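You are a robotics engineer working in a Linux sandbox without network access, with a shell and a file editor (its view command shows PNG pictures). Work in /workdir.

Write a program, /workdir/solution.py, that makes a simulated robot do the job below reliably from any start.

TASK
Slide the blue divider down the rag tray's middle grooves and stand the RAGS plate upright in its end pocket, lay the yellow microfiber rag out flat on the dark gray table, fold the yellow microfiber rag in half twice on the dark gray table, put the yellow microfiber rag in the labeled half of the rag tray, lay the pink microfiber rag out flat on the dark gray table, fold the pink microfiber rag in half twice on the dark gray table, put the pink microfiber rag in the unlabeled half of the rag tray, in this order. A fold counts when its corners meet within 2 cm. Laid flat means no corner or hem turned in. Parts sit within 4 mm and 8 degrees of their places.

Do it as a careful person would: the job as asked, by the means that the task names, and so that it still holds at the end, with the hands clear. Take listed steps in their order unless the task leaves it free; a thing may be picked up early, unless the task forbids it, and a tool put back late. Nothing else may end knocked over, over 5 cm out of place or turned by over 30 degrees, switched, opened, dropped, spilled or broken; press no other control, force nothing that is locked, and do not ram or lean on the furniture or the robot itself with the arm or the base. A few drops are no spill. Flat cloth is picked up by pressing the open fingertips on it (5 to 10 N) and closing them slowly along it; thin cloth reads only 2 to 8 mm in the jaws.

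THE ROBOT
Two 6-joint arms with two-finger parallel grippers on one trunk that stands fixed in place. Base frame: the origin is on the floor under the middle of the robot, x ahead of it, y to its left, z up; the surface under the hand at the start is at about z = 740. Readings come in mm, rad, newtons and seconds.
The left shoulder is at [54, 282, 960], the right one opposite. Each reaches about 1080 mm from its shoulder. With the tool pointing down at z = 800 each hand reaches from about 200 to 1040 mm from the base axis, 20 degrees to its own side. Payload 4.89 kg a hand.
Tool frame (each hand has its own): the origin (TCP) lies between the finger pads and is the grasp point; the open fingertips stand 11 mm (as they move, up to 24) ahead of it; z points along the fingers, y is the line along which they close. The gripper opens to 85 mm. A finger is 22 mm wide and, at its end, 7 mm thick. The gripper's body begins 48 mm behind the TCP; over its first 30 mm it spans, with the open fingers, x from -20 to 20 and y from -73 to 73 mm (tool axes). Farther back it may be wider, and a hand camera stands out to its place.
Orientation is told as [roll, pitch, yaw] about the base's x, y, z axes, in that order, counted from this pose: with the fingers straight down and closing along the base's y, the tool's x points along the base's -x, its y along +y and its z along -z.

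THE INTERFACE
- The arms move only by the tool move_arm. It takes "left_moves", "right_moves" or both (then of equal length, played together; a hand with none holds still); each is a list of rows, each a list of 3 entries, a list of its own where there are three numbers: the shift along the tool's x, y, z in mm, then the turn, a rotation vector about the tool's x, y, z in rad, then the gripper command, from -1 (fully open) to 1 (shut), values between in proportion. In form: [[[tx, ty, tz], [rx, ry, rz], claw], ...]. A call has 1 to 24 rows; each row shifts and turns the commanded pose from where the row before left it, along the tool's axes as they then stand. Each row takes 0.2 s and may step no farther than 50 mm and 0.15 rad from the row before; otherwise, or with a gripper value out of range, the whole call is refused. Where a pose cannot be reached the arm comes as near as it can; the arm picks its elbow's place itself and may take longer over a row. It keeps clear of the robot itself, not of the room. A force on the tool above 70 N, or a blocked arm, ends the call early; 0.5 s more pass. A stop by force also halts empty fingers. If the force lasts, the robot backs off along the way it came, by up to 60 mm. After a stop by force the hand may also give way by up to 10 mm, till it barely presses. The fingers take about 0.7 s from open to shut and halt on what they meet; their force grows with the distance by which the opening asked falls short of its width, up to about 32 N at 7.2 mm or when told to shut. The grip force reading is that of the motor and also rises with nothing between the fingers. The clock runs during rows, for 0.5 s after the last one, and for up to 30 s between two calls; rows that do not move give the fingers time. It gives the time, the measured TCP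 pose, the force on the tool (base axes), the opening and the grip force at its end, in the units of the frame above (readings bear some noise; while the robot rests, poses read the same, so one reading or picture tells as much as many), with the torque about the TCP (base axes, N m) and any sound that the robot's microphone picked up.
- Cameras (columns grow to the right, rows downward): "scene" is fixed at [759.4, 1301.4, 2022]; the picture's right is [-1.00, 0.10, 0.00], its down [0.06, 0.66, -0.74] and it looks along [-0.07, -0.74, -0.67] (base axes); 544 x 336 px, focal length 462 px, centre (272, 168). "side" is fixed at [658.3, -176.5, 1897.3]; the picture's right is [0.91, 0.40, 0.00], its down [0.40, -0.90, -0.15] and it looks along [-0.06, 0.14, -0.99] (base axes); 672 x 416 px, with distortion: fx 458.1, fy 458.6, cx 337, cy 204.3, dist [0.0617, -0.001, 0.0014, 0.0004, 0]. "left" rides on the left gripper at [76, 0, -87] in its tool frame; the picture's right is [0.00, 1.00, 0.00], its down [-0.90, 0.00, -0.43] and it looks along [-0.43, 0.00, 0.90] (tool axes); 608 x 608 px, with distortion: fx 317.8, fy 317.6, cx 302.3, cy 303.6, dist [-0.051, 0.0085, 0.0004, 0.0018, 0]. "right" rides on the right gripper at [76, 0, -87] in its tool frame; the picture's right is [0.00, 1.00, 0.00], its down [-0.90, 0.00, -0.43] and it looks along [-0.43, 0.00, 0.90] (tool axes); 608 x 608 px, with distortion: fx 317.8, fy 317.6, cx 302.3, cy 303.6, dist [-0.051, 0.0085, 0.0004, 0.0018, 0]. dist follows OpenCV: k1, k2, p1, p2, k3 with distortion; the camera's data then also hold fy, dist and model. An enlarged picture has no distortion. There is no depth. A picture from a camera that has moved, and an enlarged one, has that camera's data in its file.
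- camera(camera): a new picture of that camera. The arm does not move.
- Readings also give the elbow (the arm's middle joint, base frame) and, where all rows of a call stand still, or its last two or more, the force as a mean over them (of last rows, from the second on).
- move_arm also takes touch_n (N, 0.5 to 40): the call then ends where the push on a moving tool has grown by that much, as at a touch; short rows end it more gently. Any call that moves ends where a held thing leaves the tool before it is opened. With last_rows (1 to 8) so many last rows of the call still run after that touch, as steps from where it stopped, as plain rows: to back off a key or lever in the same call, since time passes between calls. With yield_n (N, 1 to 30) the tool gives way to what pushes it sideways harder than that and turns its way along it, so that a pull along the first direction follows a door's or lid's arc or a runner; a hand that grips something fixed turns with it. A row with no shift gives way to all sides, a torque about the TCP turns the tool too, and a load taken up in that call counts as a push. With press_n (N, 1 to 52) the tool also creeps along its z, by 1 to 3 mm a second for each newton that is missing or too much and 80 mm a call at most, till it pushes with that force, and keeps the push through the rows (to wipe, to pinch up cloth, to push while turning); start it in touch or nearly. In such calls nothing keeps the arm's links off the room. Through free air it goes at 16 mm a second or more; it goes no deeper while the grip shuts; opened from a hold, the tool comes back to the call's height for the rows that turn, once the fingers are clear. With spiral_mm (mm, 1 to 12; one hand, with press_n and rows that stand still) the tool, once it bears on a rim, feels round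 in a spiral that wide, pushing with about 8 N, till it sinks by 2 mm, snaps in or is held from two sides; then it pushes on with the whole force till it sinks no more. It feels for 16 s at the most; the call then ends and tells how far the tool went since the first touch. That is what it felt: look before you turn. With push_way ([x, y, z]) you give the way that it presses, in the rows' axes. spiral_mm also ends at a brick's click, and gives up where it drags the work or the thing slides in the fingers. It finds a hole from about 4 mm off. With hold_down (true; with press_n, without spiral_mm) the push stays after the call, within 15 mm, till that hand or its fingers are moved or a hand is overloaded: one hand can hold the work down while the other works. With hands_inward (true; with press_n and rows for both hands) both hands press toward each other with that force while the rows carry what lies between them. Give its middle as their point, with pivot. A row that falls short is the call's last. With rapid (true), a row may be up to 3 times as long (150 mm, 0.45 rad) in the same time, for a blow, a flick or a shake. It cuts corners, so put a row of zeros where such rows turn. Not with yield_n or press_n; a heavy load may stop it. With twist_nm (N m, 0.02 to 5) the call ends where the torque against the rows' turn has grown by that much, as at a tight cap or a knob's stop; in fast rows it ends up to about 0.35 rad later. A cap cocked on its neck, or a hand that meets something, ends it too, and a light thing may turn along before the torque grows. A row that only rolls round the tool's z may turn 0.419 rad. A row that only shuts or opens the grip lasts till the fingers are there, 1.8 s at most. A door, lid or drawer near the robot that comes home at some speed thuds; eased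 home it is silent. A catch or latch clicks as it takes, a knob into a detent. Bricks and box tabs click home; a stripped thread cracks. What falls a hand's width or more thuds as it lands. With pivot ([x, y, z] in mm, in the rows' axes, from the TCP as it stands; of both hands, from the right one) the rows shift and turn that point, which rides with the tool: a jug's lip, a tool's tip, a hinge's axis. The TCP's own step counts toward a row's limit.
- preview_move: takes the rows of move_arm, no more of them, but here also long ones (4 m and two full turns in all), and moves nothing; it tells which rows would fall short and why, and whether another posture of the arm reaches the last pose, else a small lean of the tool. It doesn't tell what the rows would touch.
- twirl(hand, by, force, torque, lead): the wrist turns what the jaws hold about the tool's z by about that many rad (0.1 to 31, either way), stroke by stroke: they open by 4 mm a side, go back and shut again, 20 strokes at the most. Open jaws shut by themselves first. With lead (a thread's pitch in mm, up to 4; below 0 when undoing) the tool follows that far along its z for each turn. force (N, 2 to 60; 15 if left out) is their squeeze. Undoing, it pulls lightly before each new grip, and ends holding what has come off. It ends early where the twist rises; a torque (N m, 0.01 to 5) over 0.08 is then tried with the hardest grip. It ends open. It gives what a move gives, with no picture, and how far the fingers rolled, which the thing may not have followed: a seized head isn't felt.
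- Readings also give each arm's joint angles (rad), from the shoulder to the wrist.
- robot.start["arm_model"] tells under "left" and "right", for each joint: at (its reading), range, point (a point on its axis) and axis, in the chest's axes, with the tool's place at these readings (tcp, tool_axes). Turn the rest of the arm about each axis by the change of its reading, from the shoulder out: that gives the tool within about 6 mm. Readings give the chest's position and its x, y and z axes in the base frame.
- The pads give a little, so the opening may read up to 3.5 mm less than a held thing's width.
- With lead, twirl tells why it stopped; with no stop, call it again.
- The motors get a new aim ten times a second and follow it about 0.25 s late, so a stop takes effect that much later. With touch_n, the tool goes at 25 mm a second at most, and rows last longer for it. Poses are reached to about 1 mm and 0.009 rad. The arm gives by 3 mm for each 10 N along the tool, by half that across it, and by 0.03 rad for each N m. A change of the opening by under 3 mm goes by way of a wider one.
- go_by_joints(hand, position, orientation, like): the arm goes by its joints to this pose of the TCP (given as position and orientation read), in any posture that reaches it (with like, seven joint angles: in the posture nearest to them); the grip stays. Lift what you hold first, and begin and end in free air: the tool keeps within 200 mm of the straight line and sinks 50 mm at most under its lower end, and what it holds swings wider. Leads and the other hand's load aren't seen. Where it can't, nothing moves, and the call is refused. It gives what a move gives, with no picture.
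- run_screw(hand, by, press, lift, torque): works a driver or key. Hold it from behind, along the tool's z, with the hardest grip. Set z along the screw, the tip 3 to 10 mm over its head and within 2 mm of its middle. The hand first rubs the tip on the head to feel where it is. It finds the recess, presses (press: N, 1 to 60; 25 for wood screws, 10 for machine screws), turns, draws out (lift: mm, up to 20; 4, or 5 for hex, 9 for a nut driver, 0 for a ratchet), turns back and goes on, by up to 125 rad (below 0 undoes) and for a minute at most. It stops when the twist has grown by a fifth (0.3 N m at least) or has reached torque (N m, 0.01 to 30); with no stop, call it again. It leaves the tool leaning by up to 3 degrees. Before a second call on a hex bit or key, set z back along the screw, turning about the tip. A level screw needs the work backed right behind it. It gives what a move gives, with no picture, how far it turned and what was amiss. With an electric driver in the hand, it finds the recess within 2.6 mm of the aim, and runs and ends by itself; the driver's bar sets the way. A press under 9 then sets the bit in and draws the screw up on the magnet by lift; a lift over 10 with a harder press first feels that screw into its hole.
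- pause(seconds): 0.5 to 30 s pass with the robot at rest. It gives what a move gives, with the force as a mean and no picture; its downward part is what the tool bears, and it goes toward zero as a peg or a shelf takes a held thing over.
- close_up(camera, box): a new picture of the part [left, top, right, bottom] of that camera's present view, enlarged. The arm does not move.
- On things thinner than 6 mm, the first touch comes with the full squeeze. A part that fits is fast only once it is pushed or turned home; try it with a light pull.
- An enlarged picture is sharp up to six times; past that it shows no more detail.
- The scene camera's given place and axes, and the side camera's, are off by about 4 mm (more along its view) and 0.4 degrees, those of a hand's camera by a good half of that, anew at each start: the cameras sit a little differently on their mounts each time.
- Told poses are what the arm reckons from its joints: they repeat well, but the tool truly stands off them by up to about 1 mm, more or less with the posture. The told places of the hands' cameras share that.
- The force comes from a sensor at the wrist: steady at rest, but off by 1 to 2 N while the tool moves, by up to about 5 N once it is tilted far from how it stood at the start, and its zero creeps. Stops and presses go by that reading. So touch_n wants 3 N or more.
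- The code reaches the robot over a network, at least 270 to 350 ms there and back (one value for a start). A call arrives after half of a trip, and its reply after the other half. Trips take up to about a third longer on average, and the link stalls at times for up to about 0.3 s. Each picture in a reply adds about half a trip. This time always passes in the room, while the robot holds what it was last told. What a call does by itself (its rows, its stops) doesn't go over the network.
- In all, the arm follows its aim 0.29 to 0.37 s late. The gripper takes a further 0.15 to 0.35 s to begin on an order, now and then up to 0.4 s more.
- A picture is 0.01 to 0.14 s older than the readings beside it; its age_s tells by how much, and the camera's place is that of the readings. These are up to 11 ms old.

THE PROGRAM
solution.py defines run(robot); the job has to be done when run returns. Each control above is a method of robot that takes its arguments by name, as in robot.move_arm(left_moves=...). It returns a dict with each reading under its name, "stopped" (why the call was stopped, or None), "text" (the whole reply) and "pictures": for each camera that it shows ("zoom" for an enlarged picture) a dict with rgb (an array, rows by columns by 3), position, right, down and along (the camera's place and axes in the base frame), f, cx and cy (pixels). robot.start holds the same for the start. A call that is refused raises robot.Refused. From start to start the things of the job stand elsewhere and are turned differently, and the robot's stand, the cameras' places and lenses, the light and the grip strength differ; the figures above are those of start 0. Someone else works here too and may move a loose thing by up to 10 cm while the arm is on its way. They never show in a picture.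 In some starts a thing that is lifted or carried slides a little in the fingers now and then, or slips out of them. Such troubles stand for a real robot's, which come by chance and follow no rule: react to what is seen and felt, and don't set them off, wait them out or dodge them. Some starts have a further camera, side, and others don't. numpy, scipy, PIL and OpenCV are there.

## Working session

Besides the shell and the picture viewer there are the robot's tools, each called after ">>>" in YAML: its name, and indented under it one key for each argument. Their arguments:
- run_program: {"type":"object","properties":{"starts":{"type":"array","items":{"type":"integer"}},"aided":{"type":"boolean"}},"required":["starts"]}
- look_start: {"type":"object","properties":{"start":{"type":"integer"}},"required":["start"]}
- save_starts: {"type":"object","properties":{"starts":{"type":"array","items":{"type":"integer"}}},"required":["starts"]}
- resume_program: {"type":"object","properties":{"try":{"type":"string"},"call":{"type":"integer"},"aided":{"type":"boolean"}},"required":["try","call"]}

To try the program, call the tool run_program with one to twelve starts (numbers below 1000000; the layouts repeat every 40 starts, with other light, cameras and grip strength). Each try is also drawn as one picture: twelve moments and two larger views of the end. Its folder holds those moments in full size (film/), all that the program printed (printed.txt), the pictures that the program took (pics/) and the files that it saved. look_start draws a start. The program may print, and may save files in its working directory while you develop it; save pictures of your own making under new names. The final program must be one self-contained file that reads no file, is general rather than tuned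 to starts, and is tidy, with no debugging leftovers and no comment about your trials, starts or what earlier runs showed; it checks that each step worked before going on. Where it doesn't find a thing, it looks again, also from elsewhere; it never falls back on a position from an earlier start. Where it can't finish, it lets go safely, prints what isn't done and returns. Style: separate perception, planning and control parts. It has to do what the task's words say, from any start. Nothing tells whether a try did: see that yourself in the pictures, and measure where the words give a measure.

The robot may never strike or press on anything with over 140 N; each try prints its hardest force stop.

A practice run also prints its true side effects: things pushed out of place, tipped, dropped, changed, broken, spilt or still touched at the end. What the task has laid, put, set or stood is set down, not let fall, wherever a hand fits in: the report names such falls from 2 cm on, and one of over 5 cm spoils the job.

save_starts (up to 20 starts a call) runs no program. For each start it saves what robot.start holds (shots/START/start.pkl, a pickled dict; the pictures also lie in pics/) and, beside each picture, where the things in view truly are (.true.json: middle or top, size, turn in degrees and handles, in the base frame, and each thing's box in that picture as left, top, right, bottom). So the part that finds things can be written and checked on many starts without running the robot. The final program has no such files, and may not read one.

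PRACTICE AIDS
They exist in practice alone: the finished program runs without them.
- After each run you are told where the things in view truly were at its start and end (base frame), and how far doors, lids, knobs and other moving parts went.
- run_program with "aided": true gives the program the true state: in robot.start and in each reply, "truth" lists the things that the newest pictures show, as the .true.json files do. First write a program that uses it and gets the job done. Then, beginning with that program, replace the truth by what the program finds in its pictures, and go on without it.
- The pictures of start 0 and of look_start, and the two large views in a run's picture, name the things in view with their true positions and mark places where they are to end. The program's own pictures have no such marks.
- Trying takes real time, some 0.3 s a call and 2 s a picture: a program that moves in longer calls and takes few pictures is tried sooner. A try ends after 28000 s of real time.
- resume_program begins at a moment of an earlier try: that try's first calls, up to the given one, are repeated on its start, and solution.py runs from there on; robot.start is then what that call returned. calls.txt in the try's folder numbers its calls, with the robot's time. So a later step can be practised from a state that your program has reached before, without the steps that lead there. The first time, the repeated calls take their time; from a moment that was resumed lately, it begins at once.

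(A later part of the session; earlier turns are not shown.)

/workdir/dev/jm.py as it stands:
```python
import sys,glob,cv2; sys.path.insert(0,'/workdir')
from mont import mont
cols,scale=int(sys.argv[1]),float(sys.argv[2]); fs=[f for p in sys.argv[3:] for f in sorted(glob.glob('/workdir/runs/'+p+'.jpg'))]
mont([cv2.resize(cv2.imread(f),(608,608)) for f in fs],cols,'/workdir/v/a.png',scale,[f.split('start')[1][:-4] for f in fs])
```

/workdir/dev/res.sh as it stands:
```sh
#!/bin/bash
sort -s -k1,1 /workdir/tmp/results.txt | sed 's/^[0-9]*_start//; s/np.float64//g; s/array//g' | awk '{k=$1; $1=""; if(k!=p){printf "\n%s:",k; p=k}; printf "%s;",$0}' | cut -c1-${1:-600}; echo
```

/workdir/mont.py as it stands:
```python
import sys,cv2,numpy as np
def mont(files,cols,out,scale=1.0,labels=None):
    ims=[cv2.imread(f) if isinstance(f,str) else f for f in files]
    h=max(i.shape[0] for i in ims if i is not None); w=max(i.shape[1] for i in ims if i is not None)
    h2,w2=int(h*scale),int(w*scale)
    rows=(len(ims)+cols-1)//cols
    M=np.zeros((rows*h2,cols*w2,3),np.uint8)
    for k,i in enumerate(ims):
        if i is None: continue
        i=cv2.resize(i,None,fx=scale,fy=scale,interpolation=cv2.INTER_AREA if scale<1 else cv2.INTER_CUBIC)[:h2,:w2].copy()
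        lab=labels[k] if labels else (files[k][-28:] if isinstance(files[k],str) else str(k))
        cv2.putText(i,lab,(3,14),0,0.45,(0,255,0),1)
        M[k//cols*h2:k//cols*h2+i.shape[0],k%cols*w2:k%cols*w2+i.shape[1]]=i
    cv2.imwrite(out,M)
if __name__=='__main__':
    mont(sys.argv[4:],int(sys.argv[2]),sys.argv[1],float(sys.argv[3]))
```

>>> run_program:
  starts: [163,174,202,204,219,176,241,245,247,250,252,253]
  aided: true

```text
start 163: the program ran to its end; ended at 989 s after 453 calls; force stops 0; side effects: none; picture: runs/051_start163/film.png
truly, at the start (base frame, mm): rag tray middle [766.0, -413.0, 765.0], turned 83.0 degrees; tray divider middle [908.0, -7.0, 775.0], turned -86.0 degrees; label plate middle [864.0, -10.0, 775.0], turned -86.0 degrees; yellow microfiber rag middle [617.0, 240.0, 758.0], its own corners [[654.0, 318.0, 741.0], [562.0, 261.0, 741.0], [574.0, 95.0, 741.0], [688.0, 288.0, 741.0]], 31% lying open; dark gray table top [800.0, -55.0, 740.0], turned -90.0 degrees; labeled half of the rag tray top [856.0, -424.0, 743.0], turned 83.0 degrees; pink microfiber rag middle [847.0, 234.0, 764.0], its own corners [[825.0, 339.0, 741.0], [861.0, 236.0, 741.0], [950.0, 196.0, 741.0], [761.0, 220.0, 741.0]], 23% lying open; unlabeled half of the rag tray top [666.0, -400.0, 743.0], turned 83.0 degrees
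truly, at the end (base frame, mm): rag tray middle [765.0, -414.0, 765.0], turned 83.0 degrees; tray divider middle [760.0, -412.0, 773.0], turned -97.0 degrees; label plate middle [955.0, -437.0, 781.0], turned -97.0 degrees; yellow microfiber rag middle [853.0, -428.0, 747.0], its own corners [[774.0, -488.0, 745.0], [774.0, -487.0, 747.0], [778.0, -488.0, 752.0], [780.0, -486.0, 754.0]], 26% lying open; dark gray table top [800.0, -55.0, 740.0], turned -90.0 degrees; labeled half of the rag tray top [856.0, -425.0, 743.0], turned 83.0 degrees; pink microfiber rag middle [662.0, -403.0, 748.0], its own corners [[590.0, -464.0, 750.0], [587.0, -464.0, 748.0], [588.0, -466.0, 746.0], [589.0, -468.0, 745.0]], 26% lying open; unlabeled half of the rag tray top [665.0, -401.0, 743.0], turned 83.0 degrees

start 174: the program ran to its end; ended at 1645 s after 677 calls; force stops 0; side effects: none; picture: runs/051_start174/film.png
truly, at the start (base frame, mm): rag tray middle [717.0, -494.0, 765.0], turned -33.0 degrees; tray divider middle [776.0, -115.0, 775.0], turned -54.0 degrees; label plate middle [740.0, -141.0, 775.0], turned -54.0 degrees; yellow microfiber rag middle [507.0, 207.0, 759.0], its own corners [[536.0, 289.0, 741.0], [469.0, 206.0, 743.0], [441.0, 75.0, 741.0], [581.0, 249.0, 741.0]], 30% lying open; dark gray table top [700.0, -105.0, 740.0], turned -90.0 degrees; labeled half of the rag tray top [667.0, -570.0, 743.0], turned -33.0 degrees; pink microfiber rag middle [716.0, 258.0, 762.0], its own corners [[711.0, 367.0, 741.0], [707.0, 264.0, 741.0], [817.0, 214.0, 741.0], [653.0, 222.0, 741.0]], 24% lying open; unlabeled half of the rag tray top [772.0, -410.0, 743.0], turned -33.0 degrees; divider holder middle [758.0, -128.0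, 754.0], turned -54.0 degrees
truly, at the end (base frame, mm): rag tray middle [717.0, -494.0, 765.0], turned -33.0 degrees; tray divider middle [757.0, -136.0, 786.0], turned -55.0 degrees; label plate middle [732.0, -145.0, 775.0], turned -55.0 degrees; yellow microfiber rag middle [664.0, -570.0, 748.0], its own corners [[568.0, -589.0, 745.0], [569.0, -592.0, 748.0], [568.0, -586.0, 752.0], [575.0, -581.0, 762.0]], 27% lying open; dark gray table top [700.0, -105.0, 740.0], turned -90.0 degrees; labeled half of the rag tray top [667.0, -570.0, 743.0], turned -33.0 degrees; pink microfiber rag middle [765.0, -409.0, 748.0], its own corners [[672.0, -430.0, 750.0], [671.0, -432.0, 745.0], [669.0, -430.0, 746.0], [672.0, -430.0, 748.0]], 26% lying open; unlabeled half of the rag tray top [772.0, -410.0, 743.0], turned -33.0 degrees

start 202: the program ran to its end; ended at 1060 s after 466 calls; force stops 0; side effects: none; picture: runs/051_start202/film.png
truly, at the start (base frame, mm): rag tray middle [715.0, -385.0, 765.0], turned -33.0 degrees; tray divider middle [869.0, -21.0, 775.0], turned -83.0 degrees; label plate middle [825.0, -26.0, 775.0], turned -83.0 degrees; yellow microfiber rag middle [539.0, 328.0, 760.0], its own corners [[536.0, 416.0, 741.0], [493.0, 324.0, 741.0], [516.0, 176.0, 741.0], [589.0, 387.0, 742.0]], 30% lying open; dark gray table top [700.0, -5.0, 740.0], turned -90.0 degrees; labeled half of the rag tray top [666.0, -462.0, 743.0], turned -33.0 degrees; pink microfiber rag middle [834.0, 343.0, 762.0], its own corners [[784.0, 451.0, 741.0], [821.0, 343.0, 741.0], [956.0, 311.0, 745.0], [775.0, 318.0, 741.0]], 24% lying open; unlabeled half of the rag tray top [769.0, -300.0, 743.0], turned -33.0 degrees; divider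 holder middle [847.0, -23.0, 754.0], turned -83.0 degrees
truly, at the end (base frame, mm): rag tray middle [715.0, -385.0, 765.0], turned -33.0 degrees; tray divider middle [718.0, -380.0, 773.0], turned -33.0 degrees; label plate middle [612.0, -546.0, 781.0], turned -33.0 degrees; yellow microfiber rag middle [668.0, -462.0, 748.0], its own corners [[575.0, -481.0, 755.0], [583.0, -485.0, 746.0], [571.0, -479.0, 745.0], [578.0, -481.0, 759.0]], 27% lying open; dark gray table top [700.0, -5.0, 740.0], turned -90.0 degrees; labeled half of the rag tray top [665.0, -462.0, 743.0], turned -33.0 degrees; pink microfiber rag middle [768.0, -302.0, 748.0], its own corners [[671.0, -323.0, 745.0], [681.0, -326.0, 752.0], [676.0, -326.0, 750.0], [670.0, -325.0, 747.0]], 27% lying open; unlabeled half of the rag tray top [769.0, -300.0, 743.0], turned -33.0 degrees

start 204: the program ran to its end; ended at 1177 s after 532 calls; force stops 0; side effects: none; picture: runs/051_start204/film.png
truly, at the start (base frame, mm): rag tray middle [746.0, -334.0, 765.0], turned 108.0 degrees; tray divider middle [850.0, -38.0, 775.0], turned -55.0 degrees; label plate middle [814.0, -63.0, 775.0], turned -55.0 degrees; yellow microfiber rag middle [589.0, 303.0, 757.0], its own corners [[563.0, 397.0, 741.0], [544.0, 294.0, 741.0], [637.0, 156.0, 741.0], [626.0, 370.0, 743.0]], 33% lying open; dark gray table top [750.0, -5.0, 740.0], turned -90.0 degrees; labeled half of the rag tray top [833.0, -306.0, 743.0], turned 108.0 degrees; pink microfiber rag middle [841.0, 272.0, 763.0], its own corners [[866.0, 374.0, 741.0], [850.0, 279.0, 741.0], [960.0, 200.0, 741.0], [782.0, 244.0, 741.0]], 29% lying open; unlabeled half of the rag tray top [651.0, -366.0, 743.0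], turned 108.0 degrees
truly, at the end (base frame, mm): rag tray middle [747.0, -333.0, 765.0], turned 108.0 degrees; tray divider middle [743.0, -334.0, 773.0], turned 108.0 degrees; label plate middle [929.0, -273.0, 781.0], turned 108.0 degrees; yellow microfiber rag middle [829.0, -302.0, 748.0], its own corners [[745.0, -254.0, 752.0], [742.0, -257.0, 753.0], [744.0, -257.0, 760.0], [746.0, -260.0, 760.0]], 26% lying open; dark gray table top [750.0, -5.0, 740.0], turned -90.0 degrees; labeled half of the rag tray top [833.0, -304.0, 743.0], turned 108.0 degrees; pink microfiber rag middle [647.0, -361.0, 747.0], its own corners [[559.0, -317.0, 747.0], [564.0, -311.0, 746.0], [566.0, -310.0, 751.0], [557.0, -318.0, 745.0]], 27% lying open; unlabeled half of the rag tray top [651.0, -365.0, 743.0], turned 108.0 degrees

start 219: the program ran to its end; ended at 1300 s after 582 calls; force stops 1, the hardest at 70 N; side effects: none; picture: runs/051_start219/film.png
truly, at the start (base frame, mm): rag tray middle [677.0, -337.0, 765.0], turned -62.0 degrees; tray divider middle [796.0, 2.0, 775.0], turned -77.0 degrees; label plate middle [753.0, -7.0, 775.0], turned -77.0 degrees; yellow microfiber rag middle [541.0, 208.0, 758.0], its own corners [[501.0, 294.0, 741.0], [489.0, 183.0, 741.0], [553.0, 127.0, 754.0], [575.0, 282.0, 741.0]], 30% lying open; dark gray table top [700.0, -55.0, 740.0], turned -90.0 degrees; labeled half of the rag tray top [596.0, -380.0, 743.0], turned -62.0 degrees; pink microfiber rag middle [802.0, 241.0, 757.0], its own corners [[865.0, 349.0, 741.0], [816.0, 267.0, 741.0], [868.0, 129.0, 775.0], [673.0, 261.0, 742.0]], 34% lying open; unlabeled half of the rag tray top [765.0, -289.0, 743.0], turned -62.0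 degrees; divider holder middle [774.0, -3.0, 754.0], turned -77.0 degrees
truly, at the end (base frame, mm): rag tray middle [677.0, -337.0, 765.0], turned -62.0 degrees; tray divider middle [681.0, -335.0, 773.0], turned -62.0 degrees; label plate middle [584.0, -187.0, 775.0], turned 32.0 degrees; yellow microfiber rag middle [593.0, -380.0, 748.0], its own corners [[499.0, -346.0, 745.0], [502.0, -347.0, 747.0], [502.0, -352.0, 748.0], [504.0, -359.0, 749.0]], 26% lying open; dark gray table top [700.0, -55.0, 740.0], turned -90.0 degrees; labeled half of the rag tray top [596.0, -380.0, 743.0], turned -62.0 degrees; pink microfiber rag middle [759.0, -286.0, 748.0], its own corners [[664.0, -259.0, 745.0], [668.0, -263.0, 750.0], [665.0, -264.0, 748.0], [663.0, -265.0, 746.0]], 26% lying open; unlabeled half of the rag tray top [765.0, -289.0, 743.0], turned -62.0 degrees

start 176: the program ran to its end; ended at 887 s after 406 calls; force stops 0; side effects: none; picture: runs/051_start176/film.png
truly, at the start (base frame, mm): rag tray middle [664.0, -302.0, 765.0], turned 10.0 degrees; tray divider middle [913.0, -197.0, 775.0], turned -99.0 degrees; label plate middle [869.0, -189.0, 775.0], turned -99.0 degrees; yellow microfiber rag middle [602.0, 165.0, 760.0], its own corners [[614.0, 254.0, 741.0], [561.0, 177.0, 741.0], [573.0, 13.0, 742.0], [664.0, 228.0, 741.0]], 30% lying open; dark gray table top [750.0, -105.0, 740.0], turned -90.0 degrees; labeled half of the rag tray top [680.0, -392.0, 743.0], turned 10.0 degrees; pink microfiber rag middle [823.0, 213.0, 763.0], its own corners [[862.0, 302.0, 741.0], [836.0, 224.0, 741.0], [915.0, 134.0, 741.0], [760.0, 213.0, 741.0]], 23% lying open; unlabeled half of the rag tray top [646.0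, -203.0, 743.0], turned 10.0 degrees
truly, at the end (base frame, mm): rag tray middle [663.0, -301.0, 765.0], turned 10.0 degrees; tray divider middle [663.0, -297.0, 773.0], turned 10.0 degrees; label plate middle [698.0, -489.0, 781.0], turned 10.0 degrees; yellow microfiber rag middle [675.0, -388.0, 747.0], its own corners [[595.0, -332.0, 746.0], [594.0, -341.0, 751.0], [592.0, -336.0, 749.0], [595.0, -335.0, 748.0]], 26% lying open; dark gray table top [750.0, -105.0, 740.0], turned -90.0 degrees; labeled half of the rag tray top [680.0, -392.0, 743.0], turned 10.0 degrees; pink microfiber rag middle [644.0, -202.0, 748.0], its own corners [[563.0, -145.0, 745.0], [561.0, -151.0, 747.0], [567.0, -146.0, 748.0], [567.0, -151.0, 750.0]], 26% lying open; unlabeled half of the rag tray top [645.0, -203.0, 743.0], turned 10.0 degrees

start 241: the program ran to its end; ended at 840 s after 382 calls; force stops 0; side effects: none; picture: runs/051_start241/film.png
truly, at the start (base frame, mm): rag tray middle [753.0, -412.0, 765.0], turned -83.0 degrees; tray divider middle [877.0, -129.0, 775.0], turned -71.0 degrees; label plate middle [836.0, -143.0, 775.0], turned -71.0 degrees; yellow microfiber rag middle [533.0, 157.0, 759.0], its own corners [[533.0, 233.0, 741.0], [498.0, 135.0, 743.0], [546.0, 9.0, 741.0], [589.0, 225.0, 743.0]], 30% lying open; dark gray table top [700.0, -105.0, 740.0], turned -90.0 degrees; labeled half of the rag tray top [662.0, -423.0, 743.0], turned -83.0 degrees; pink microfiber rag middle [757.0, 266.0, 761.0], its own corners [[822.0, 342.0, 741.0], [768.0, 272.0, 741.0], [840.0, 173.0, 741.0], [665.0, 192.0, 745.0]], 26% lying open; unlabeled half of the rag tray top [853.0, -400.0, 743.0], turned -83.0 degrees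; divider holder middle [857.0, -136.0, 754.0], turned -71.0 degrees
truly, at the end (base frame, mm): rag tray middle [753.0, -412.0, 765.0], turned -83.0 degrees; tray divider middle [758.0, -411.0, 773.0], turned -83.0 degrees; label plate middle [760.0, -145.0, 742.0], turned -71.0 degrees; yellow microfiber rag middle [662.0, -425.0, 747.0], its own corners [[586.0, -363.0, 745.0], [587.0, -370.0, 752.0], [583.0, -366.0, 748.0], [584.0, -363.0, 746.0]], 27% lying open; dark gray table top [700.0, -105.0, 740.0], turned -90.0 degrees; labeled half of the rag tray top [662.0, -423.0, 743.0], turned -83.0 degrees; pink microfiber rag middle [847.0, -399.0, 748.0], its own corners [[767.0, -336.0, 746.0], [770.0, -334.0, 745.0], [774.0, -341.0, 753.0], [776.0, -338.0, 751.0]], 26% lying open; unlabeled half of the rag tray top [853.0, -400.0, 743.0], turned -83.0 degrees

start 245: the program ran to its end; ended at 932 s after 428 calls; force stops 0; side effects: none; picture: runs/051_start245/film.png
truly, at the start (base frame, mm): rag tray middle [577.0, -434.0, 765.0], turned -10.0 degrees; tray divider middle [821.0, -219.0, 775.0], turned -91.0 degrees; label plate middle [777.0, -218.0, 775.0], turned -91.0 degrees; yellow microfiber rag middle [505.0, 171.0, 756.0], its own corners [[546.0, 241.0, 741.0], [463.0, 176.0, 763.0], [439.0, 50.0, 743.0], [585.0, 207.0, 742.0]], 29% lying open; dark gray table top [700.0, -155.0, 740.0], turned -90.0 degrees; labeled half of the rag tray top [561.0, -524.0, 743.0], turned -10.0 degrees; pink microfiber rag middle [788.0, 116.0, 763.0], its own corners [[846.0, 201.0, 741.0], [790.0, 142.0, 741.0], [868.0, 10.0, 754.0], [723.0, 134.0, 741.0]], 30% lying open; unlabeled half of the rag tray top [594.0,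 -335.0, 743.0], turned -10.0 degrees; divider holder middle [799.0, -219.0, 754.0], turned -91.0 degrees
truly, at the end (base frame, mm): rag tray middle [576.0, -433.0, 765.0], turned -10.0 degrees; tray divider middle [577.0, -429.0, 773.0], turned -10.0 degrees; label plate middle [543.0, -621.0, 781.0], turned -10.0 degrees; yellow microfiber rag middle [560.0, -527.0, 748.0], its own corners [[479.0, -580.0, 750.0], [480.0, -580.0, 747.0], [475.0, -573.0, 754.0], [476.0, -577.0, 753.0]], 26% lying open; dark gray table top [700.0, -155.0, 740.0], turned -90.0 degrees; labeled half of the rag tray top [560.0, -523.0, 743.0], turned -10.0 degrees; pink microfiber rag middle [590.0, -338.0, 748.0], its own corners [[509.0, -394.0, 745.0], [510.0, -388.0, 749.0], [510.0, -394.0, 748.0], [512.0, -395.0, 747.0]], 26% lying open; unlabeled half of the rag tray top [594.0, -334.0, 743.0], turned -10.0 degrees

start 247: the program ran to its end; ended at 945 s after 427 calls; force stops 0; side effects: none; picture: runs/051_start247/film.png
truly, at the start (base frame, mm): rag tray middle [670.0, -326.0, 765.0], turned -56.0 degrees; tray divider middle [763.0, -8.0, 775.0], turned -95.0 degrees; label plate middle [720.0, -4.0, 775.0], turned -95.0 degrees; yellow microfiber rag middle [534.0, 355.0, 759.0], its own corners [[542.0, 440.0, 741.0], [491.0, 356.0, 741.0], [503.0, 211.0, 741.0], [614.0, 416.0, 743.0]], 32% lying open; dark gray table top [650.0, 45.0, 740.0], turned -90.0 degrees; labeled half of the rag tray top [594.0, -377.0, 743.0], turned -56.0 degrees; pink microfiber rag middle [739.0, 392.0, 760.0], its own corners [[748.0, 521.0, 741.0], [730.0, 417.0, 741.0], [839.0, 326.0, 767.0], [669.0, 376.0, 741.0]], 28% lying open; unlabeled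 half of the rag tray top [753.0, -270.0, 743.0], turned -56.0 degrees; divider holder middle [741.0, -6.0, 754.0], turned -95.0 degrees
truly, at the end (base frame, mm): rag tray middle [665.0, -329.0, 765.0], turned -56.0 degrees; tray divider middle [668.0, -326.0, 773.0], turned -56.0 degrees; label plate middle [507.0, -436.0, 781.0], turned 124.0 degrees; yellow microfiber rag middle [591.0, -384.0, 748.0], its own corners [[492.0, -363.0, 745.0], [495.0, -358.0, 746.0], [496.0, -373.0, 749.0], [500.0, -368.0, 759.0]], 27% lying open; dark gray table top [650.0, 45.0, 740.0], turned -90.0 degrees; labeled half of the rag tray top [589.0, -380.0, 743.0], turned -56.0 degrees; pink microfiber rag middle [748.0, -275.0, 748.0], its own corners [[655.0, -265.0, 752.0], [655.0, -251.0, 745.0], [651.0, -250.0, 747.0], [652.0, -257.0, 750.0]], 27% lying open; unlabeled half of the rag tray top [748.0, -273.0, 743.0], turned -56.0 degrees

start 250: the program ran to its end; ended at 1668 s after 679 calls; force stops 1, the hardest at 70 N; side effects: none; picture: runs/051_start250/film.png
truly, at the start (base frame, mm): rag tray middle [723.0, -376.0, 765.0], turned 5.0 degrees; tray divider middle [957.0, -251.0, 775.0], turned -114.0 degrees; label plate middle [917.0, -233.0, 775.0], turned -114.0 degrees; yellow microfiber rag middle [704.0, 215.0, 760.0], its own corners [[717.0, 301.0, 741.0], [674.0, 205.0, 741.0], [678.0, 98.0, 754.0], [763.0, 289.0, 741.0]], 29% lying open; dark gray table top [850.0, -105.0, 740.0], turned -90.0 degrees; labeled half of the rag tray top [731.0, -467.0, 743.0], turned 5.0 degrees; pink microfiber rag middle [927.0, 273.0, 761.0], its own corners [[877.0, 375.0, 741.0], [915.0, 268.0, 741.0], [1039.0, 235.0, 741.0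], [862.0, 240.0, 741.0]], 25% lying open; unlabeled half of the rag tray top [714.0, -276.0, 743.0], turned 5.0 degrees; divider holder middle [937.0, -242.0, 754.0], turned -114.0 degrees
truly, at the end (base frame, mm): rag tray middle [723.0, -376.0, 765.0], turned 5.0 degrees; tray divider middle [907.0, -276.0, 786.0], turned -114.0 degrees; label plate middle [898.0, -235.0, 775.0], turned -114.0 degrees; yellow microfiber rag middle [728.0, -467.0, 748.0], its own corners [[655.0, -399.0, 750.0], [651.0, -405.0, 749.0], [663.0, -403.0, 753.0], [653.0, -407.0, 745.0]], 27% lying open; dark gray table top [850.0, -105.0, 740.0], turned -90.0 degrees; labeled half of the rag tray top [731.0, -467.0, 743.0], turned 5.0 degrees; pink microfiber rag middle [714.0, -279.0, 748.0], its own corners [[638.0, -214.0, 745.0], [640.0, -223.0, 754.0], [639.0, -219.0, 750.0], [639.0, -214.0, 747.0]], 26% lying open; unlabeled half of the rag tray top [714.0, -276.0, 743.0], turned 5.0 degrees

start 252: the program ran to its end; ended at 1073 s after 491 calls; force stops 0; side effects: none; picture: runs/051_start252/film.png
truly, at the start (base frame, mm): rag tray middle [688.0, -290.0, 765.0], turned -54.0 degrees; tray divider middle [855.0, 38.0, 775.0], turned -82.0 degrees; label plate middle [811.0, 32.0, 775.0], turned -82.0 degrees; yellow microfiber rag middle [515.0, 381.0, 762.0], its own corners [[512.0, 457.0, 741.0], [490.0, 357.0, 755.0], [522.0, 236.0, 741.0], [558.0, 439.0, 743.0]], 28% lying open; dark gray table top [700.0, 45.0, 740.0], turned -90.0 degrees; labeled half of the rag tray top [614.0, -344.0, 743.0], turned -54.0 degrees; pink microfiber rag middle [710.0, 380.0, 760.0], its own corners [[725.0, 474.0, 741.0], [704.0, 380.0,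 741.0], [792.0, 286.0, 765.0], [623.0, 348.0, 742.0]], 25% lying open; unlabeled half of the rag tray top [769.0, -231.0, 743.0], turned -54.0 degrees; divider holder middle [833.0, 35.0, 754.0], turned -82.0 degrees
truly, at the end (base frame, mm): rag tray middle [688.0, -290.0, 765.0], turned -54.0 degrees; tray divider middle [670.0, -255.0, 746.0], turned 36.0 degrees; label plate middle [787.0, 20.0, 775.0], turned -82.0 degrees; yellow microfiber rag middle [614.0, -344.0, 749.0], its own corners [[518.0, -326.0, 747.0], [516.0, -325.0, 745.0], [518.0, -340.0, 749.0], [517.0, -334.0, 749.0]], 27% lying open; dark gray table top [700.0, 45.0, 740.0], turned -90.0 degrees; labeled half of the rag tray top [614.0, -344.0, 743.0], turned -54.0 degrees; pink microfiber rag middle [771.0, -236.0, 749.0], its own corners [[674.0, -220.0, 760.0], [678.0, -224.0, 760.0], [680.0, -225.0, 761.0], [683.0, -221.0, 749.0]], 27% lying open; unlabeled half of the rag tray top [769.0, -231.0, 743.0], turned -54.0 degrees

start 253: the program ran to its end; ended at 1862 s after 874 calls; force stops 0; side effects: none; picture: runs/051_start253/film.png
truly, at the start (base frame, mm): rag tray middle [753.0, -483.0, 765.0], turned 58.0 degrees; tray divider middle [886.0, -133.0, 775.0], turned -76.0 degrees; label plate middle [843.0, -144.0, 775.0], turned -76.0 degrees; yellow microfiber rag middle [641.0, 160.0, 760.0], its own corners [[607.0, 256.0, 741.0], [592.0, 148.0, 741.0], [693.0, 23.0, 741.0], [660.0, 239.0, 741.0]], 30% lying open; dark gray table top [800.0, -105.0, 740.0], turned -90.0 degrees; labeled half of the rag tray top [831.0, -532.0, 743.0], turned 58.0 degrees; pink microfiber rag middle [868.0, 230.0, 762.0], its own corners [[833.0,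 349.0, 741.0], [866.0, 232.0, 741.0], [987.0, 191.0, 744.0], [795.0, 172.0, 742.0]], 26% lying open; unlabeled half of the rag tray top [668.0, -430.0, 743.0], turned 58.0 degrees
truly, at the end (base frame, mm): rag tray middle [753.0, -485.0, 765.0], turned 58.0 degrees; tray divider middle [749.0, -483.0, 773.0], turned -122.0 degrees; label plate middle [916.0, -589.0, 781.0], turned -122.0 degrees; yellow microfiber rag middle [829.0, -529.0, 748.0], its own corners [[740.0, -557.0, 754.0], [736.0, -557.0, 747.0], [734.0, -552.0, 747.0], [735.0, -552.0, 745.0]], 27% lying open; dark gray table top [800.0, -105.0, 740.0], turned -90.0 degrees; labeled half of the rag tray top [831.0, -534.0, 743.0], turned 58.0 degrees; pink microfiber rag middle [668.0, -432.0, 748.0], its own corners [[572.0, -458.0, 745.0], [574.0, -452.0, 750.0], [576.0, -450.0, 752.0], [592.0, -451.0, 745.0]], 26% lying open; unlabeled half of the rag tray top [669.0, -431.0, 743.0], turned 58.0 degrees
```

```bash
cd /workdir; bash dev/res.sh 2100 | sed 's/free [^;]*;//g; s/RETRY install/R/g; s/RETRY go_on/RG/g'
```

```text
163: divider short 0.1; divider seen (([-0.3, 0.2]), (-0.0)); FITTED divider 83; R test drop 0.35; plate seen None; pinch 2.9 [-0. 0. 10.] 58.0 14.6; anew -0.5 [-0.3 0.6 29.5]; righted [-0.7 0. 0.4]; plate short 3.9; plate seen (([0.7, 1.3]), (-0.1)); FITTED plate 224; back holder [-3. 0.]; Y flat [ 1 14 3 1] 408; rise 15.5 0.4; Y flat [5 1 1 1] 460;  F1 [[1,3,5],[1,-1,2]]; rise 14.8 -0.1;  F2 [[0,3,2],[4,1,6],[3,3,8]] xy4/9 right; TRAY xy6/11 77 [-0. -0.]; P flat [ 1 15 1 2] 806; rise 3.1 -0.1;  F1 [[2,5,5],[4,0,2]]; rise 3.7 1.1;  F2 [[-2,1,1],[-4,0,2],[-3,2,4]] xy4/5 right; TRAY xy4/6 80 [-0. -0.]; end 989.2;
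174: R test drop 0.05; divider seen None; R the fallen divider can't be freed; divider seen None; R the fallen divider can't be freed; divider seen None; R the fallen divider can't be freed; divider seen None; R the fallen divider can't be freed; divider seen None; R the fallen divider can't be freed; divider seen None; R the fallen divider can't be freed; TROUBLE the fallen divider can't be freed; Y flat [ 1 14 6 13] 1177; rise 2.5 1.3;  F1 [[0,7,11],[-4,-1,6]]; rise 5.2 13.2;  F2 [[0,-2,5],[2,2,6],[8,1,17]] xy8/18 left; TRAY xy13/20 77 [ 1. -0.]; P flat [ 1 1 14 1] 1457; rise -1.0 -0.4;  F1 [[-1,7,6],[-1,-1,1]]; rise 0.1 0.1;  F2 [[-3,-1,2],[-3,1,3],[-5,0,5]] xy5/7 right; TRAY xy3/5 80 [-1. -3.]; end 1644.8;
176: R test drop 0.35; divider seen None; pinch 8.3 [-1. 1. 10.] 58.1 9.1; anew -0.8 [-0.7 0.5 24.5]; divider short 44.0; R the divider catches on an edge; anew -1.5 [-1.4 -0.4 24.9]; divider short 0.3; divider seen (([-0.1, 0.4]), (-0.2)); FITTED divider 200; righted [0.3 0.1 0.5]; plate short 4.0; plate seen (([0.8, 0.4]), (-0.4)); FITTED plate 245; Y flat [1 1 1 1] 360; rise 4.8 0.4;  F1 [[1,0,2],[-1,-9,2]]; rise 4.6 0.4;  F2 [[3,0,2],[1,-2,4],[6,-3,5]] xy6/8 right; TRAY xy9/10 77 [-1. -1.]; P flat [1 2 1 1] 705; rise -1.4 0.0;  F1 [[3,3,2],[-1,-1,2]]; rise -1.8 -0.4;  F2 [[-3,-6,2],[4,1,3],[1,-3,5]] xy9/9 left; TRAY xy7/8 78 [ 1. -0.]; end 886.6;
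202: R test drop 0.35; divider seen None; pinch 1.2 [ 0. 0. 10.] 58.0 10.9; anew -1.8 [-1.1 -0.6 24.2]; divider short 44.2; R the divider catches on an edge; anew -2.2 [-1.8 0.4 23.7]; divider short 43.3; R the divider catches on an edge; anew -2.4 [-1.3 -0.1 24.8]; divider short 43.9; R the divider catches on an edge; anew -2.8 [-2.5 -0.4 24.1]; divider short 43.5; R the divider catches on an edge; anew -3.1 [-2.4 -0.4 24.4]; anew 0.3 [ 0.8 0.5 25.2]; divider short 45.5; R the divider catches on an edge; anew 1.0 [ 1.5 0.4 24. ]; divider short -0.3; divider seen (([-0.3, -0.1]), (-0.0)); FITTED divider 358; righted [0. 0.3 0.3]; plate short 3.9; plate seen (([-0.3, 0.7]), (0.4)); FITTED plate 399; Y flat [ 1 17 1 1] 525; rise 0.2 17.5; Y flat [6 1 1 1] 578;  F1 [[3,1,2],[-6,4,6]]; rise 0.3 22.3;  F2 [[5,-12,1],[-1,-3,10],[0,-6,14]] xy13/15 left; TRAY xy13/15 82 [-0. 5.]; P flat [1 1 4 1] 865; rise -2.7 0.2;  F1 [[1,4,2],[2,-5,6]]; rise -2.8 7.2;  F2 [[-1,-3,1],[0,-5,7],[0,-8,8]] xy8/11 left; TRAY xy11/12 83 [0. 3.]; end 1060.0;
204: R test drop 0.6; divider seen None; pinch 9.4 [-3. 0. 10.] 57.6 6.7; anew 0.7 [ 1.9 0.4 24.6]; divider short 0.1; divider seen (([-0.2, 0.7]), (-0.0)); FITTED divider 162; righted [ 0.3 0.4 -0.5]; plate short 4.5; plate seen (([-0. , 1.2]), (0.2)); FITTED plate 203; Y flat [ 1 19 6 1] 672; rise 0.6 3.1;  F1 [[5,3,2],[-8,0,12]]; rise 0.4 3.8;  F2 [[-1,-3,6],[-1,-4,13],[-2,-4,16]] xy4/16 left; TRAY xy6/10 80 [-0. 0.]; P flat [ 1 12 1 11] 988; rise -0.6 7.7;  F1 [[-4,-1,8],[14,-12,10]]; rise -1.6 2.1;  F2 [[3,3,0],[-2,-4,0],[5,4,6]] xy10/12 left; TRAY xy12/13 80 [-3. 2.]; end 1176.4;
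219: divider short 1.5; divider seen (([-0. , -0.8]), (-0.0)); FITTED divider 63; R test drop 0.6; plate seen None; R the plate is not in its holder; plate seen None; R the fingers miss the plate; plate seen None; R the plate is not in its holder; plate seen None; R the plate is not in its holder; plate seen None; R the plate is not in its holder; plate seen None; R the plate is not in its holder; TROUBLE the plate is not in its holder; RG stopped in row 5 (left hand): the force on the tool passed its limit at 70 N (the readings are from after the stop); the commanded pose is now the measured one; Y flat [ 5 15 1 20] 715; rise 13.8 -0.5; Y flat [ 8 1 14 1] 769;  F1 [[2,-1,3],[-2,-8,0]]; rise 11.4 5.1;  F2 [[-2,4,4],[0,-3,9],[5,-5,11]] xy11/13 right; TRAY xy13/14 78 [ 1. -1.]; P flat [2 1 1 1] 1072; rise -1.7 2.2;  F1 [[0,4,2],[-1,1,2]]; rise -2.8 0.3;  F2 [[0,-3,2],[-1,-1,3],[-2,-1,5]] xy3/5 left; TRAY xy6/7 84 [ 1. -3.]; end 1300.0;
241: divider short 1.2; divider seen (([ 0.4, -0. ]), (-0.1)); FITTED divider 65; R test drop 0.05; plate seen (([-2.3, 8.2]), (9.8)); R no clear way for the arms; plate seen None; R no clear way for the arms; plate seen (([-2.2, 8.3]), (9.7)); R no clear way for the arms; plate seen None; R no clear way for the arms; plate seen None; R no clear way for the arms; plate seen None; R no clear way for the arms; TROUBLE no clear way for the arms; Y flat [7 1 2 1] 347; rise 7.6 3.6;  F1 [[2,1,7],[4,-9,2]]; rise 7.5 -0.9;  F2 [[1,1,2],[2,-1,3],[5,2,6]] xy5/8 right; TRAY xy7/9 79 [-1. 4.]; P flat [1 1 1 1] 646; rise -1.7 2.4;  F1 [[5,-1,1],[5,-6,2]]; rise -2.5 2.2;  F2 [[-4,2,2],[5,3,4],[2,-1,6]] xy9/9 left; TRAY xy9/11 82 [4. 1.]; end 840.0;
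245: divider short 0.4; divider seen (([-0.6, 0.6]), (-0.1)); FITTED divider 65; R test drop 0.6; plate seen None; pinch 4.0 [ 0. 0. 10.] 58.1 10.9; anew -1.0 [ 0.1 0.9 28.7]; righted [-0.1 -0.1 -0.1]; plate short 4.0; plate seen (([0.4, 0.2]), (-0.4)); FITTED plate 226; Y flat [6 1 1 1] 428; rise 1.5 3.7;  F1 [[5,-7,0],[2,5,1]]; rise 1.3 1.7;  F2 [[5,-1,5],[5,8,7],[1,4,8]] xy9/11 left; TRAY xy8/11 85 [3. 4.]; P flat [ 1 1 1 12] 713; rise 3.7 1.2;  F1 [[6,13,1],[3,-3,4]]; rise 8.8 13.7;  F2 [[2,-3,2],[0,-1,3],[4,-1,5]] xy4/6 left; TRAY xy7/7 77 [ 1. -1.]; end 932.1;
247: divider short 0.7; divider seen (([0.8, 0.3]), (-0.1)); FITTED divider 69; R test drop 0.85; plate seen (([2.4, 6.1]), (-18.1)); pinch 3.3 [-0. 0. 10.] 58.4 13.6; anew 0.9 [ 1.4 0.2 29.2]; righted [-0.4 0.5 -0.2]; plate short 3.6; plate seen (([ 0.7, -0.2]), (-0.0)); FITTED plate 235; Y flat [ 1 18 2 1] 413; rise 20.1 -0.5; Y flat [4 1 1 9] 467;  F1 [[0,1,3],[5,0,10]]; rise 13.3 7.7;  F2 [[-3,6,1],[9,-4,3],[5,3,16]] xy15/17 right; TRAY xy15/17 81 [-1. 5.]; P flat [1 1 1 1] 747; rise 4.8 1.0;  F1 [[1,8,2],[-4,-9,5]]; rise 2.9 -0.9;  F2 [[0,-5,1],[5,-9,3],[11,-11,5]] xy15/16 right; TRAY xy15/16 80 [-3. 2.]; end 944.4;
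250: R test drop 0.2; divider seen None; R stopped in row 2 (right hand): the force on the tool passed its limit at 70 N (the readings are from after the stop); the commanded pose is now the measured one; divider seen None; R the fallen divider can't be freed; divider seen None; R the fallen divider can't be freed; divider seen None; R the fallen divider can't be freed; divider seen None; R the fallen divider can't be freed; divider seen None; R the fallen divider can't be freed; TROUBLE the fallen divider can't be freed; Y flat [ 9 12 1 1] 1064; rise 1.6 -0.2;  F1 [[6,5,2],[15,3,7]]; rise 0.7 -0.1;  F2 [[-7,0,3],[-10,3,4],[-8,12,11]] xy14/18 right; TRAY xy12/13 81 [ 3. -3.]; P flat [1 2 3 1] 1479; rise 1.2 0.5;  F1 [[4,-3,1],[1,-4,5]]; rise 5.1 -0.4;  F2 [[2,0,2],[3,-1,3],[5,0,7]] xy5/8 right; TRAY xy9/12 79 [2. 2.]; end 1667.5;
252: R test drop 0.95; divider seen None; pinch 8.9 [-2. 1. 10.] 58.1 8.2; anew -0.4 [-0.5 -0.4 23.6]; divider short 44.3; R the divider catches on an edge; anew -0.2 [ 0.4 -0.4 25.3]; R stopped in row 8 (right hand): the held thing left the tool; the commanded pose is now the measured one; divider seen None; anew -1.0 [-0.6 -0.5 23.4]; divider short 44.1; R the divider catches on an edge; anew -2.3 [-2.3 0.1 25. ]; divider short 44.0; R the divider catches on an edge; anew -2.4 [-2.3 0.2 24.4]; divider short 51.5; R the divider catches on an edge; anew -3.3 [-3. 0.1 24.1]; anew -1.2 [-0.7 -0.1 24. ]; divider short 44.1; R the divider catches on an edge; TROUBLE the divider catches on an edge; Y flat [1 1 1 1] 567; rise 0.5 1.0;  F1 [[1,-2,2],[-3,-6,1]]; rise 0.4 0.4;  F2 [[2,0,2],[5,-6,3],[9,-9,4]] xy12/13 right; TRAY xy15/15 79 [-2. 2.]; P flat [7 8 4 1] 889; rise 7.3 0.1;  F1 [[4,0,3],[3,-8,3]]; rise -0.6 0.9;  F2 [[-3,4,3],[-3,-4,4],[-1,-5,6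]] xy9/9 left; TRAY xy9/14 87 [-1. 8.]; end 1072.5;
253: divider short 4.4; divider seen (([0.4, 0.2]), (0.0)); FITTED divider 66; R test drop 0.95; plate seen (([-5.3, 2.2]), (10.9)); pinch 3.1 [-0. 0. 10.] 58.0 8.8; R stopped in row 1 (right hand): the held thing left the tool; the commanded pose is now the measured one; R the plate has slipped out of the fingers; plate seen None; pinch 3.8 [-0. -0. 10.] 58.0 8.7; R stopped in row 5 (right hand): the held thing left the tool; the commanded pose is now the measured one; R the plate has slipped out of the fingers; plate seen None; pinch 2.9 [ 0. -0. 10.] 58.4 7.2; anew 0.2 [ 0.6 0.6 28.5]; righted [-0.7 0.2 -0.6]; plate short 3.8; plate seen (([3.1, 0.4]), (-0.6)); FITTED plate 379; Y flat [ 1 11 1 1] 551; rise 1.3 1.3;  F1 [[11,-2,4],[3,-2,3]]; rise 3.0 1.8;  F2 [[4,-4,1],[2,0,2],[5,-4,8]] xy6/10 right; TRAY xy7/11 86 [-0. 6.]; P flat [12 1 1 1] 839; rise 0.5 1.0;  F1 [[-5,7,1],[5,-8,2]]; rise 1.6 2.4;  F2 [[0,8,3],[8,13,3],[12,16,5]] xy20/20 left; RG the rag's corners don't meet; RG the rag does not come to lie flat; P flat [1 1 1 7] 1646; rise -3.0 5.0;  F1 [[4,1,2],[5,-5,6]]; rise -3.9 1.0;  F2 [[-2,1,2],[3,5,3],[4,1,5]] xy6/6 left; TRAY xy21/21 79 [2. 0.]; end 1861.9;
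```

```bash
cd /workdir; ls runs/051_start253/*.jpg | xargs -n1 basename | tr '\n' ' ' | sed 's/.jpg//g' | tr ' ' '\n' | sort -n | tail -62 | tr '\n' ' '; echo; grep -E "^TOP" runs/051_start253/log.txt | tail -8 | cut -c1-170
```

```text
66_free_P 67_free_P 68_fold_P 69_rise_P 70_rise_P 71_toedge_P 72_toedge_P 73_free_P 74_free_P 75_fold_P 76_layflat_P 77_layflat_P 78_layflat_P 79_layflat_P 80_layflat_P 81_layflat_P 82_layflat_P 83_layflat_P 84_layflat_P 85_layflat_P 86_layflat_P 87_layflat_P 88_layflat_P 89_layflat_P 90_layflat_P 91_layflat_P 92_layflat_P 93_layflat_P 94_layflat_P 95_layflat_P 96_layflat_P 97_layflat_P 98_layflat_P 99_layflat_P 100_layflat_P 101_layflat_P 102_layflat_P 103_layflat_P 104_layflat_P 105_layflat_P 106_layflat_P 107_layflat_P 108_layflat_P 109_rise_P 110_rise_P 111_toedge_P 112_toedge_P 113_toedge_P 114_free_P 115_free_P 116_fold_P 117_rise_P 118_rise_P 119_toedge_P 120_toedge_P 121_free_P 122_free_P 123_fold_P 124_toedge_P 125_toedge_P 126_hanging 127_tray_P 
TOP 253 120_toedge_P 0.52 752 [[777,79,742],[482,85,732],[483,81,734],[772,75,748]] sides [8, 295, 4, 289] max 295
TOP 253 121_free_P 0.29 845 [[508,59,742],[611,83,839],[615,80,840],[511,57,741]] sides [3, 143, 5, 145] max 146
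TOP 253 122_free_P 0.29 845 [[508,59,742],[611,83,839],[615,80,840],[511,57,741]] sides [3, 143, 5, 145] max 146
TOP 253 123_fold_P 0.27 754 [[504,59,743],[509,63,744],[510,59,746],[506,58,741]] sides [3, 6, 4, 6] max 6
TOP 253 124_toedge_P 0.28 754 [[501,98,743],[503,104,744],[505,102,746],[504,98,741]] sides [3, 6, 3, 6] max 6
TOP 253 125_toedge_P 0.27 754 [[470,97,726],[468,104,735],[471,102,738],[480,98,717]] sides [13, 11, 4, 23] max 23
TOP 253 126_hanging
TOP 253 127_tray_P 0.26 759 [[572,-458,745],[574,-452,750],[576,-450,752],[592,-451,745]] sides [21, 8, 3, 17] max 21
```

```bash
cd /workdir; python3 dev/jm.py 8 0.33 '051_start253/7[5-9]_*' '051_start253/8[0-9]_*' '051_start253/9[0-9]_*' '051_start253/10[0-8]_*' '051_start253/12[3-7]_*'; for f in runs/051_start*/log.txt; do grep -E "^TOP" $f | grep -B1 hanging | grep toedge | cut -d' ' -f2,3,6- | cut -c1-110; done
```

```text
163 47_toedge_Y [[476,11,728],[475,13,734],[475,9,744],[476,11,746]] sides [18, 6, 10, 3] max 18
163 71_toedge_P [[478,12,740],[475,11,737],[478,11,735],[479,9,733]] sides [7, 4, 3, 3] max 7
174 91_toedge_Y [[376,100,737],[376,98,744],[375,103,745],[380,106,757]] sides [21, 7, 5, 13] max 21
174 113_toedge_P [[370,104,740],[374,101,733],[371,103,735],[372,104,738]] sides [2, 8, 4, 3] max 8
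176 40_toedge_Y [[423,94,739],[426,88,744],[423,92,742],[426,92,741]] sides [4, 8, 5, 3] max 8
176 65_toedge_P [[426,90,739],[428,83,742],[428,93,742],[428,88,745]] sides [6, 7, 10, 5] max 10
202 55_toedge_Y [[377,29,747],[389,26,739],[377,32,735],[378,28,752]] sides [5, 14, 14, 17] max 17
202 77_toedge_P [[371,30,734],[376,24,745],[373,26,743],[373,27,737]] sides [4, 13, 4, 6] max 13
204 51_toedge_Y [[426,105,743],[426,101,750],[427,100,757],[427,99,759]] sides [17, 8, 7, 2] max 17
204 73_toedge_P [[425,96,733],[426,101,733],[425,103,741],[434,93,726]] sides [11, 5, 8, 20] max 20
219 117_toedge_Y [[374,104,731],[375,108,736],[373,101,738],[375,96,741]] sides [12, 6, 7, 6] max 13
219 140_toedge_P [[372,101,732],[372,100,739],[372,100,736],[375,99,735]] sides [4, 7, 3, 3] max 7
241 43_toedge_Y [[374,31,735],[379,28,744],[375,28,740],[376,30,738]] sides [3, 10, 5, 3] max 10
241 65_toedge_P [[370,26,737],[374,28,736],[376,28,745],[376,34,744]] sides [12, 4, 9, 6] max 12
245 43_toedge_Y [[381,45,745],[378,42,738],[376,51,747],[375,46,748]] sides [6, 8, 12, 5] max 12
245 66_toedge_P [[373,50,735],[376,53,742],[373,50,740],[376,50,739]] sides [5, 8, 4, 3] max 8
247 45_toedge_Y [[329,9,736],[329,15,740],[331,0,744],[332,7,756]] sides [20, 7, 15, 13] max 20
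247 67_toedge_P [[332,-1,746],[332,14,739],[329,11,740],[329,4,743]] sides [6, 16, 4, 7] max 16
250 85_toedge_Y [[522,13,737],[522,7,736],[528,17,746],[528,4,735]] sides [11, 6, 15, 17] max 17
250 111_toedge_P [[524,10,737],[527,6,747],[526,7,740],[526,9,739]] sides [3, 11, 7, 2] max 11
252 56_toedge_Y [[380,54,739],[378,56,737],[377,43,743],[377,48,742]] sides [7, 3, 14, 5] max 14
252 79_toedge_P [[373,46,740],[378,42,743],[380,42,745],[379,47,734]] sides [8, 7, 2, 12] max 12
253 53_toedge_Y [[479,99,746],[478,100,738],[480,104,738],[479,106,735]] sides [13, 8, 4, 3] max 13
253 125_toedge_P [[470,97,726],[468,104,735],[471,102,738],[480,98,717]] sides [13, 11, 4, 23] max 23
```

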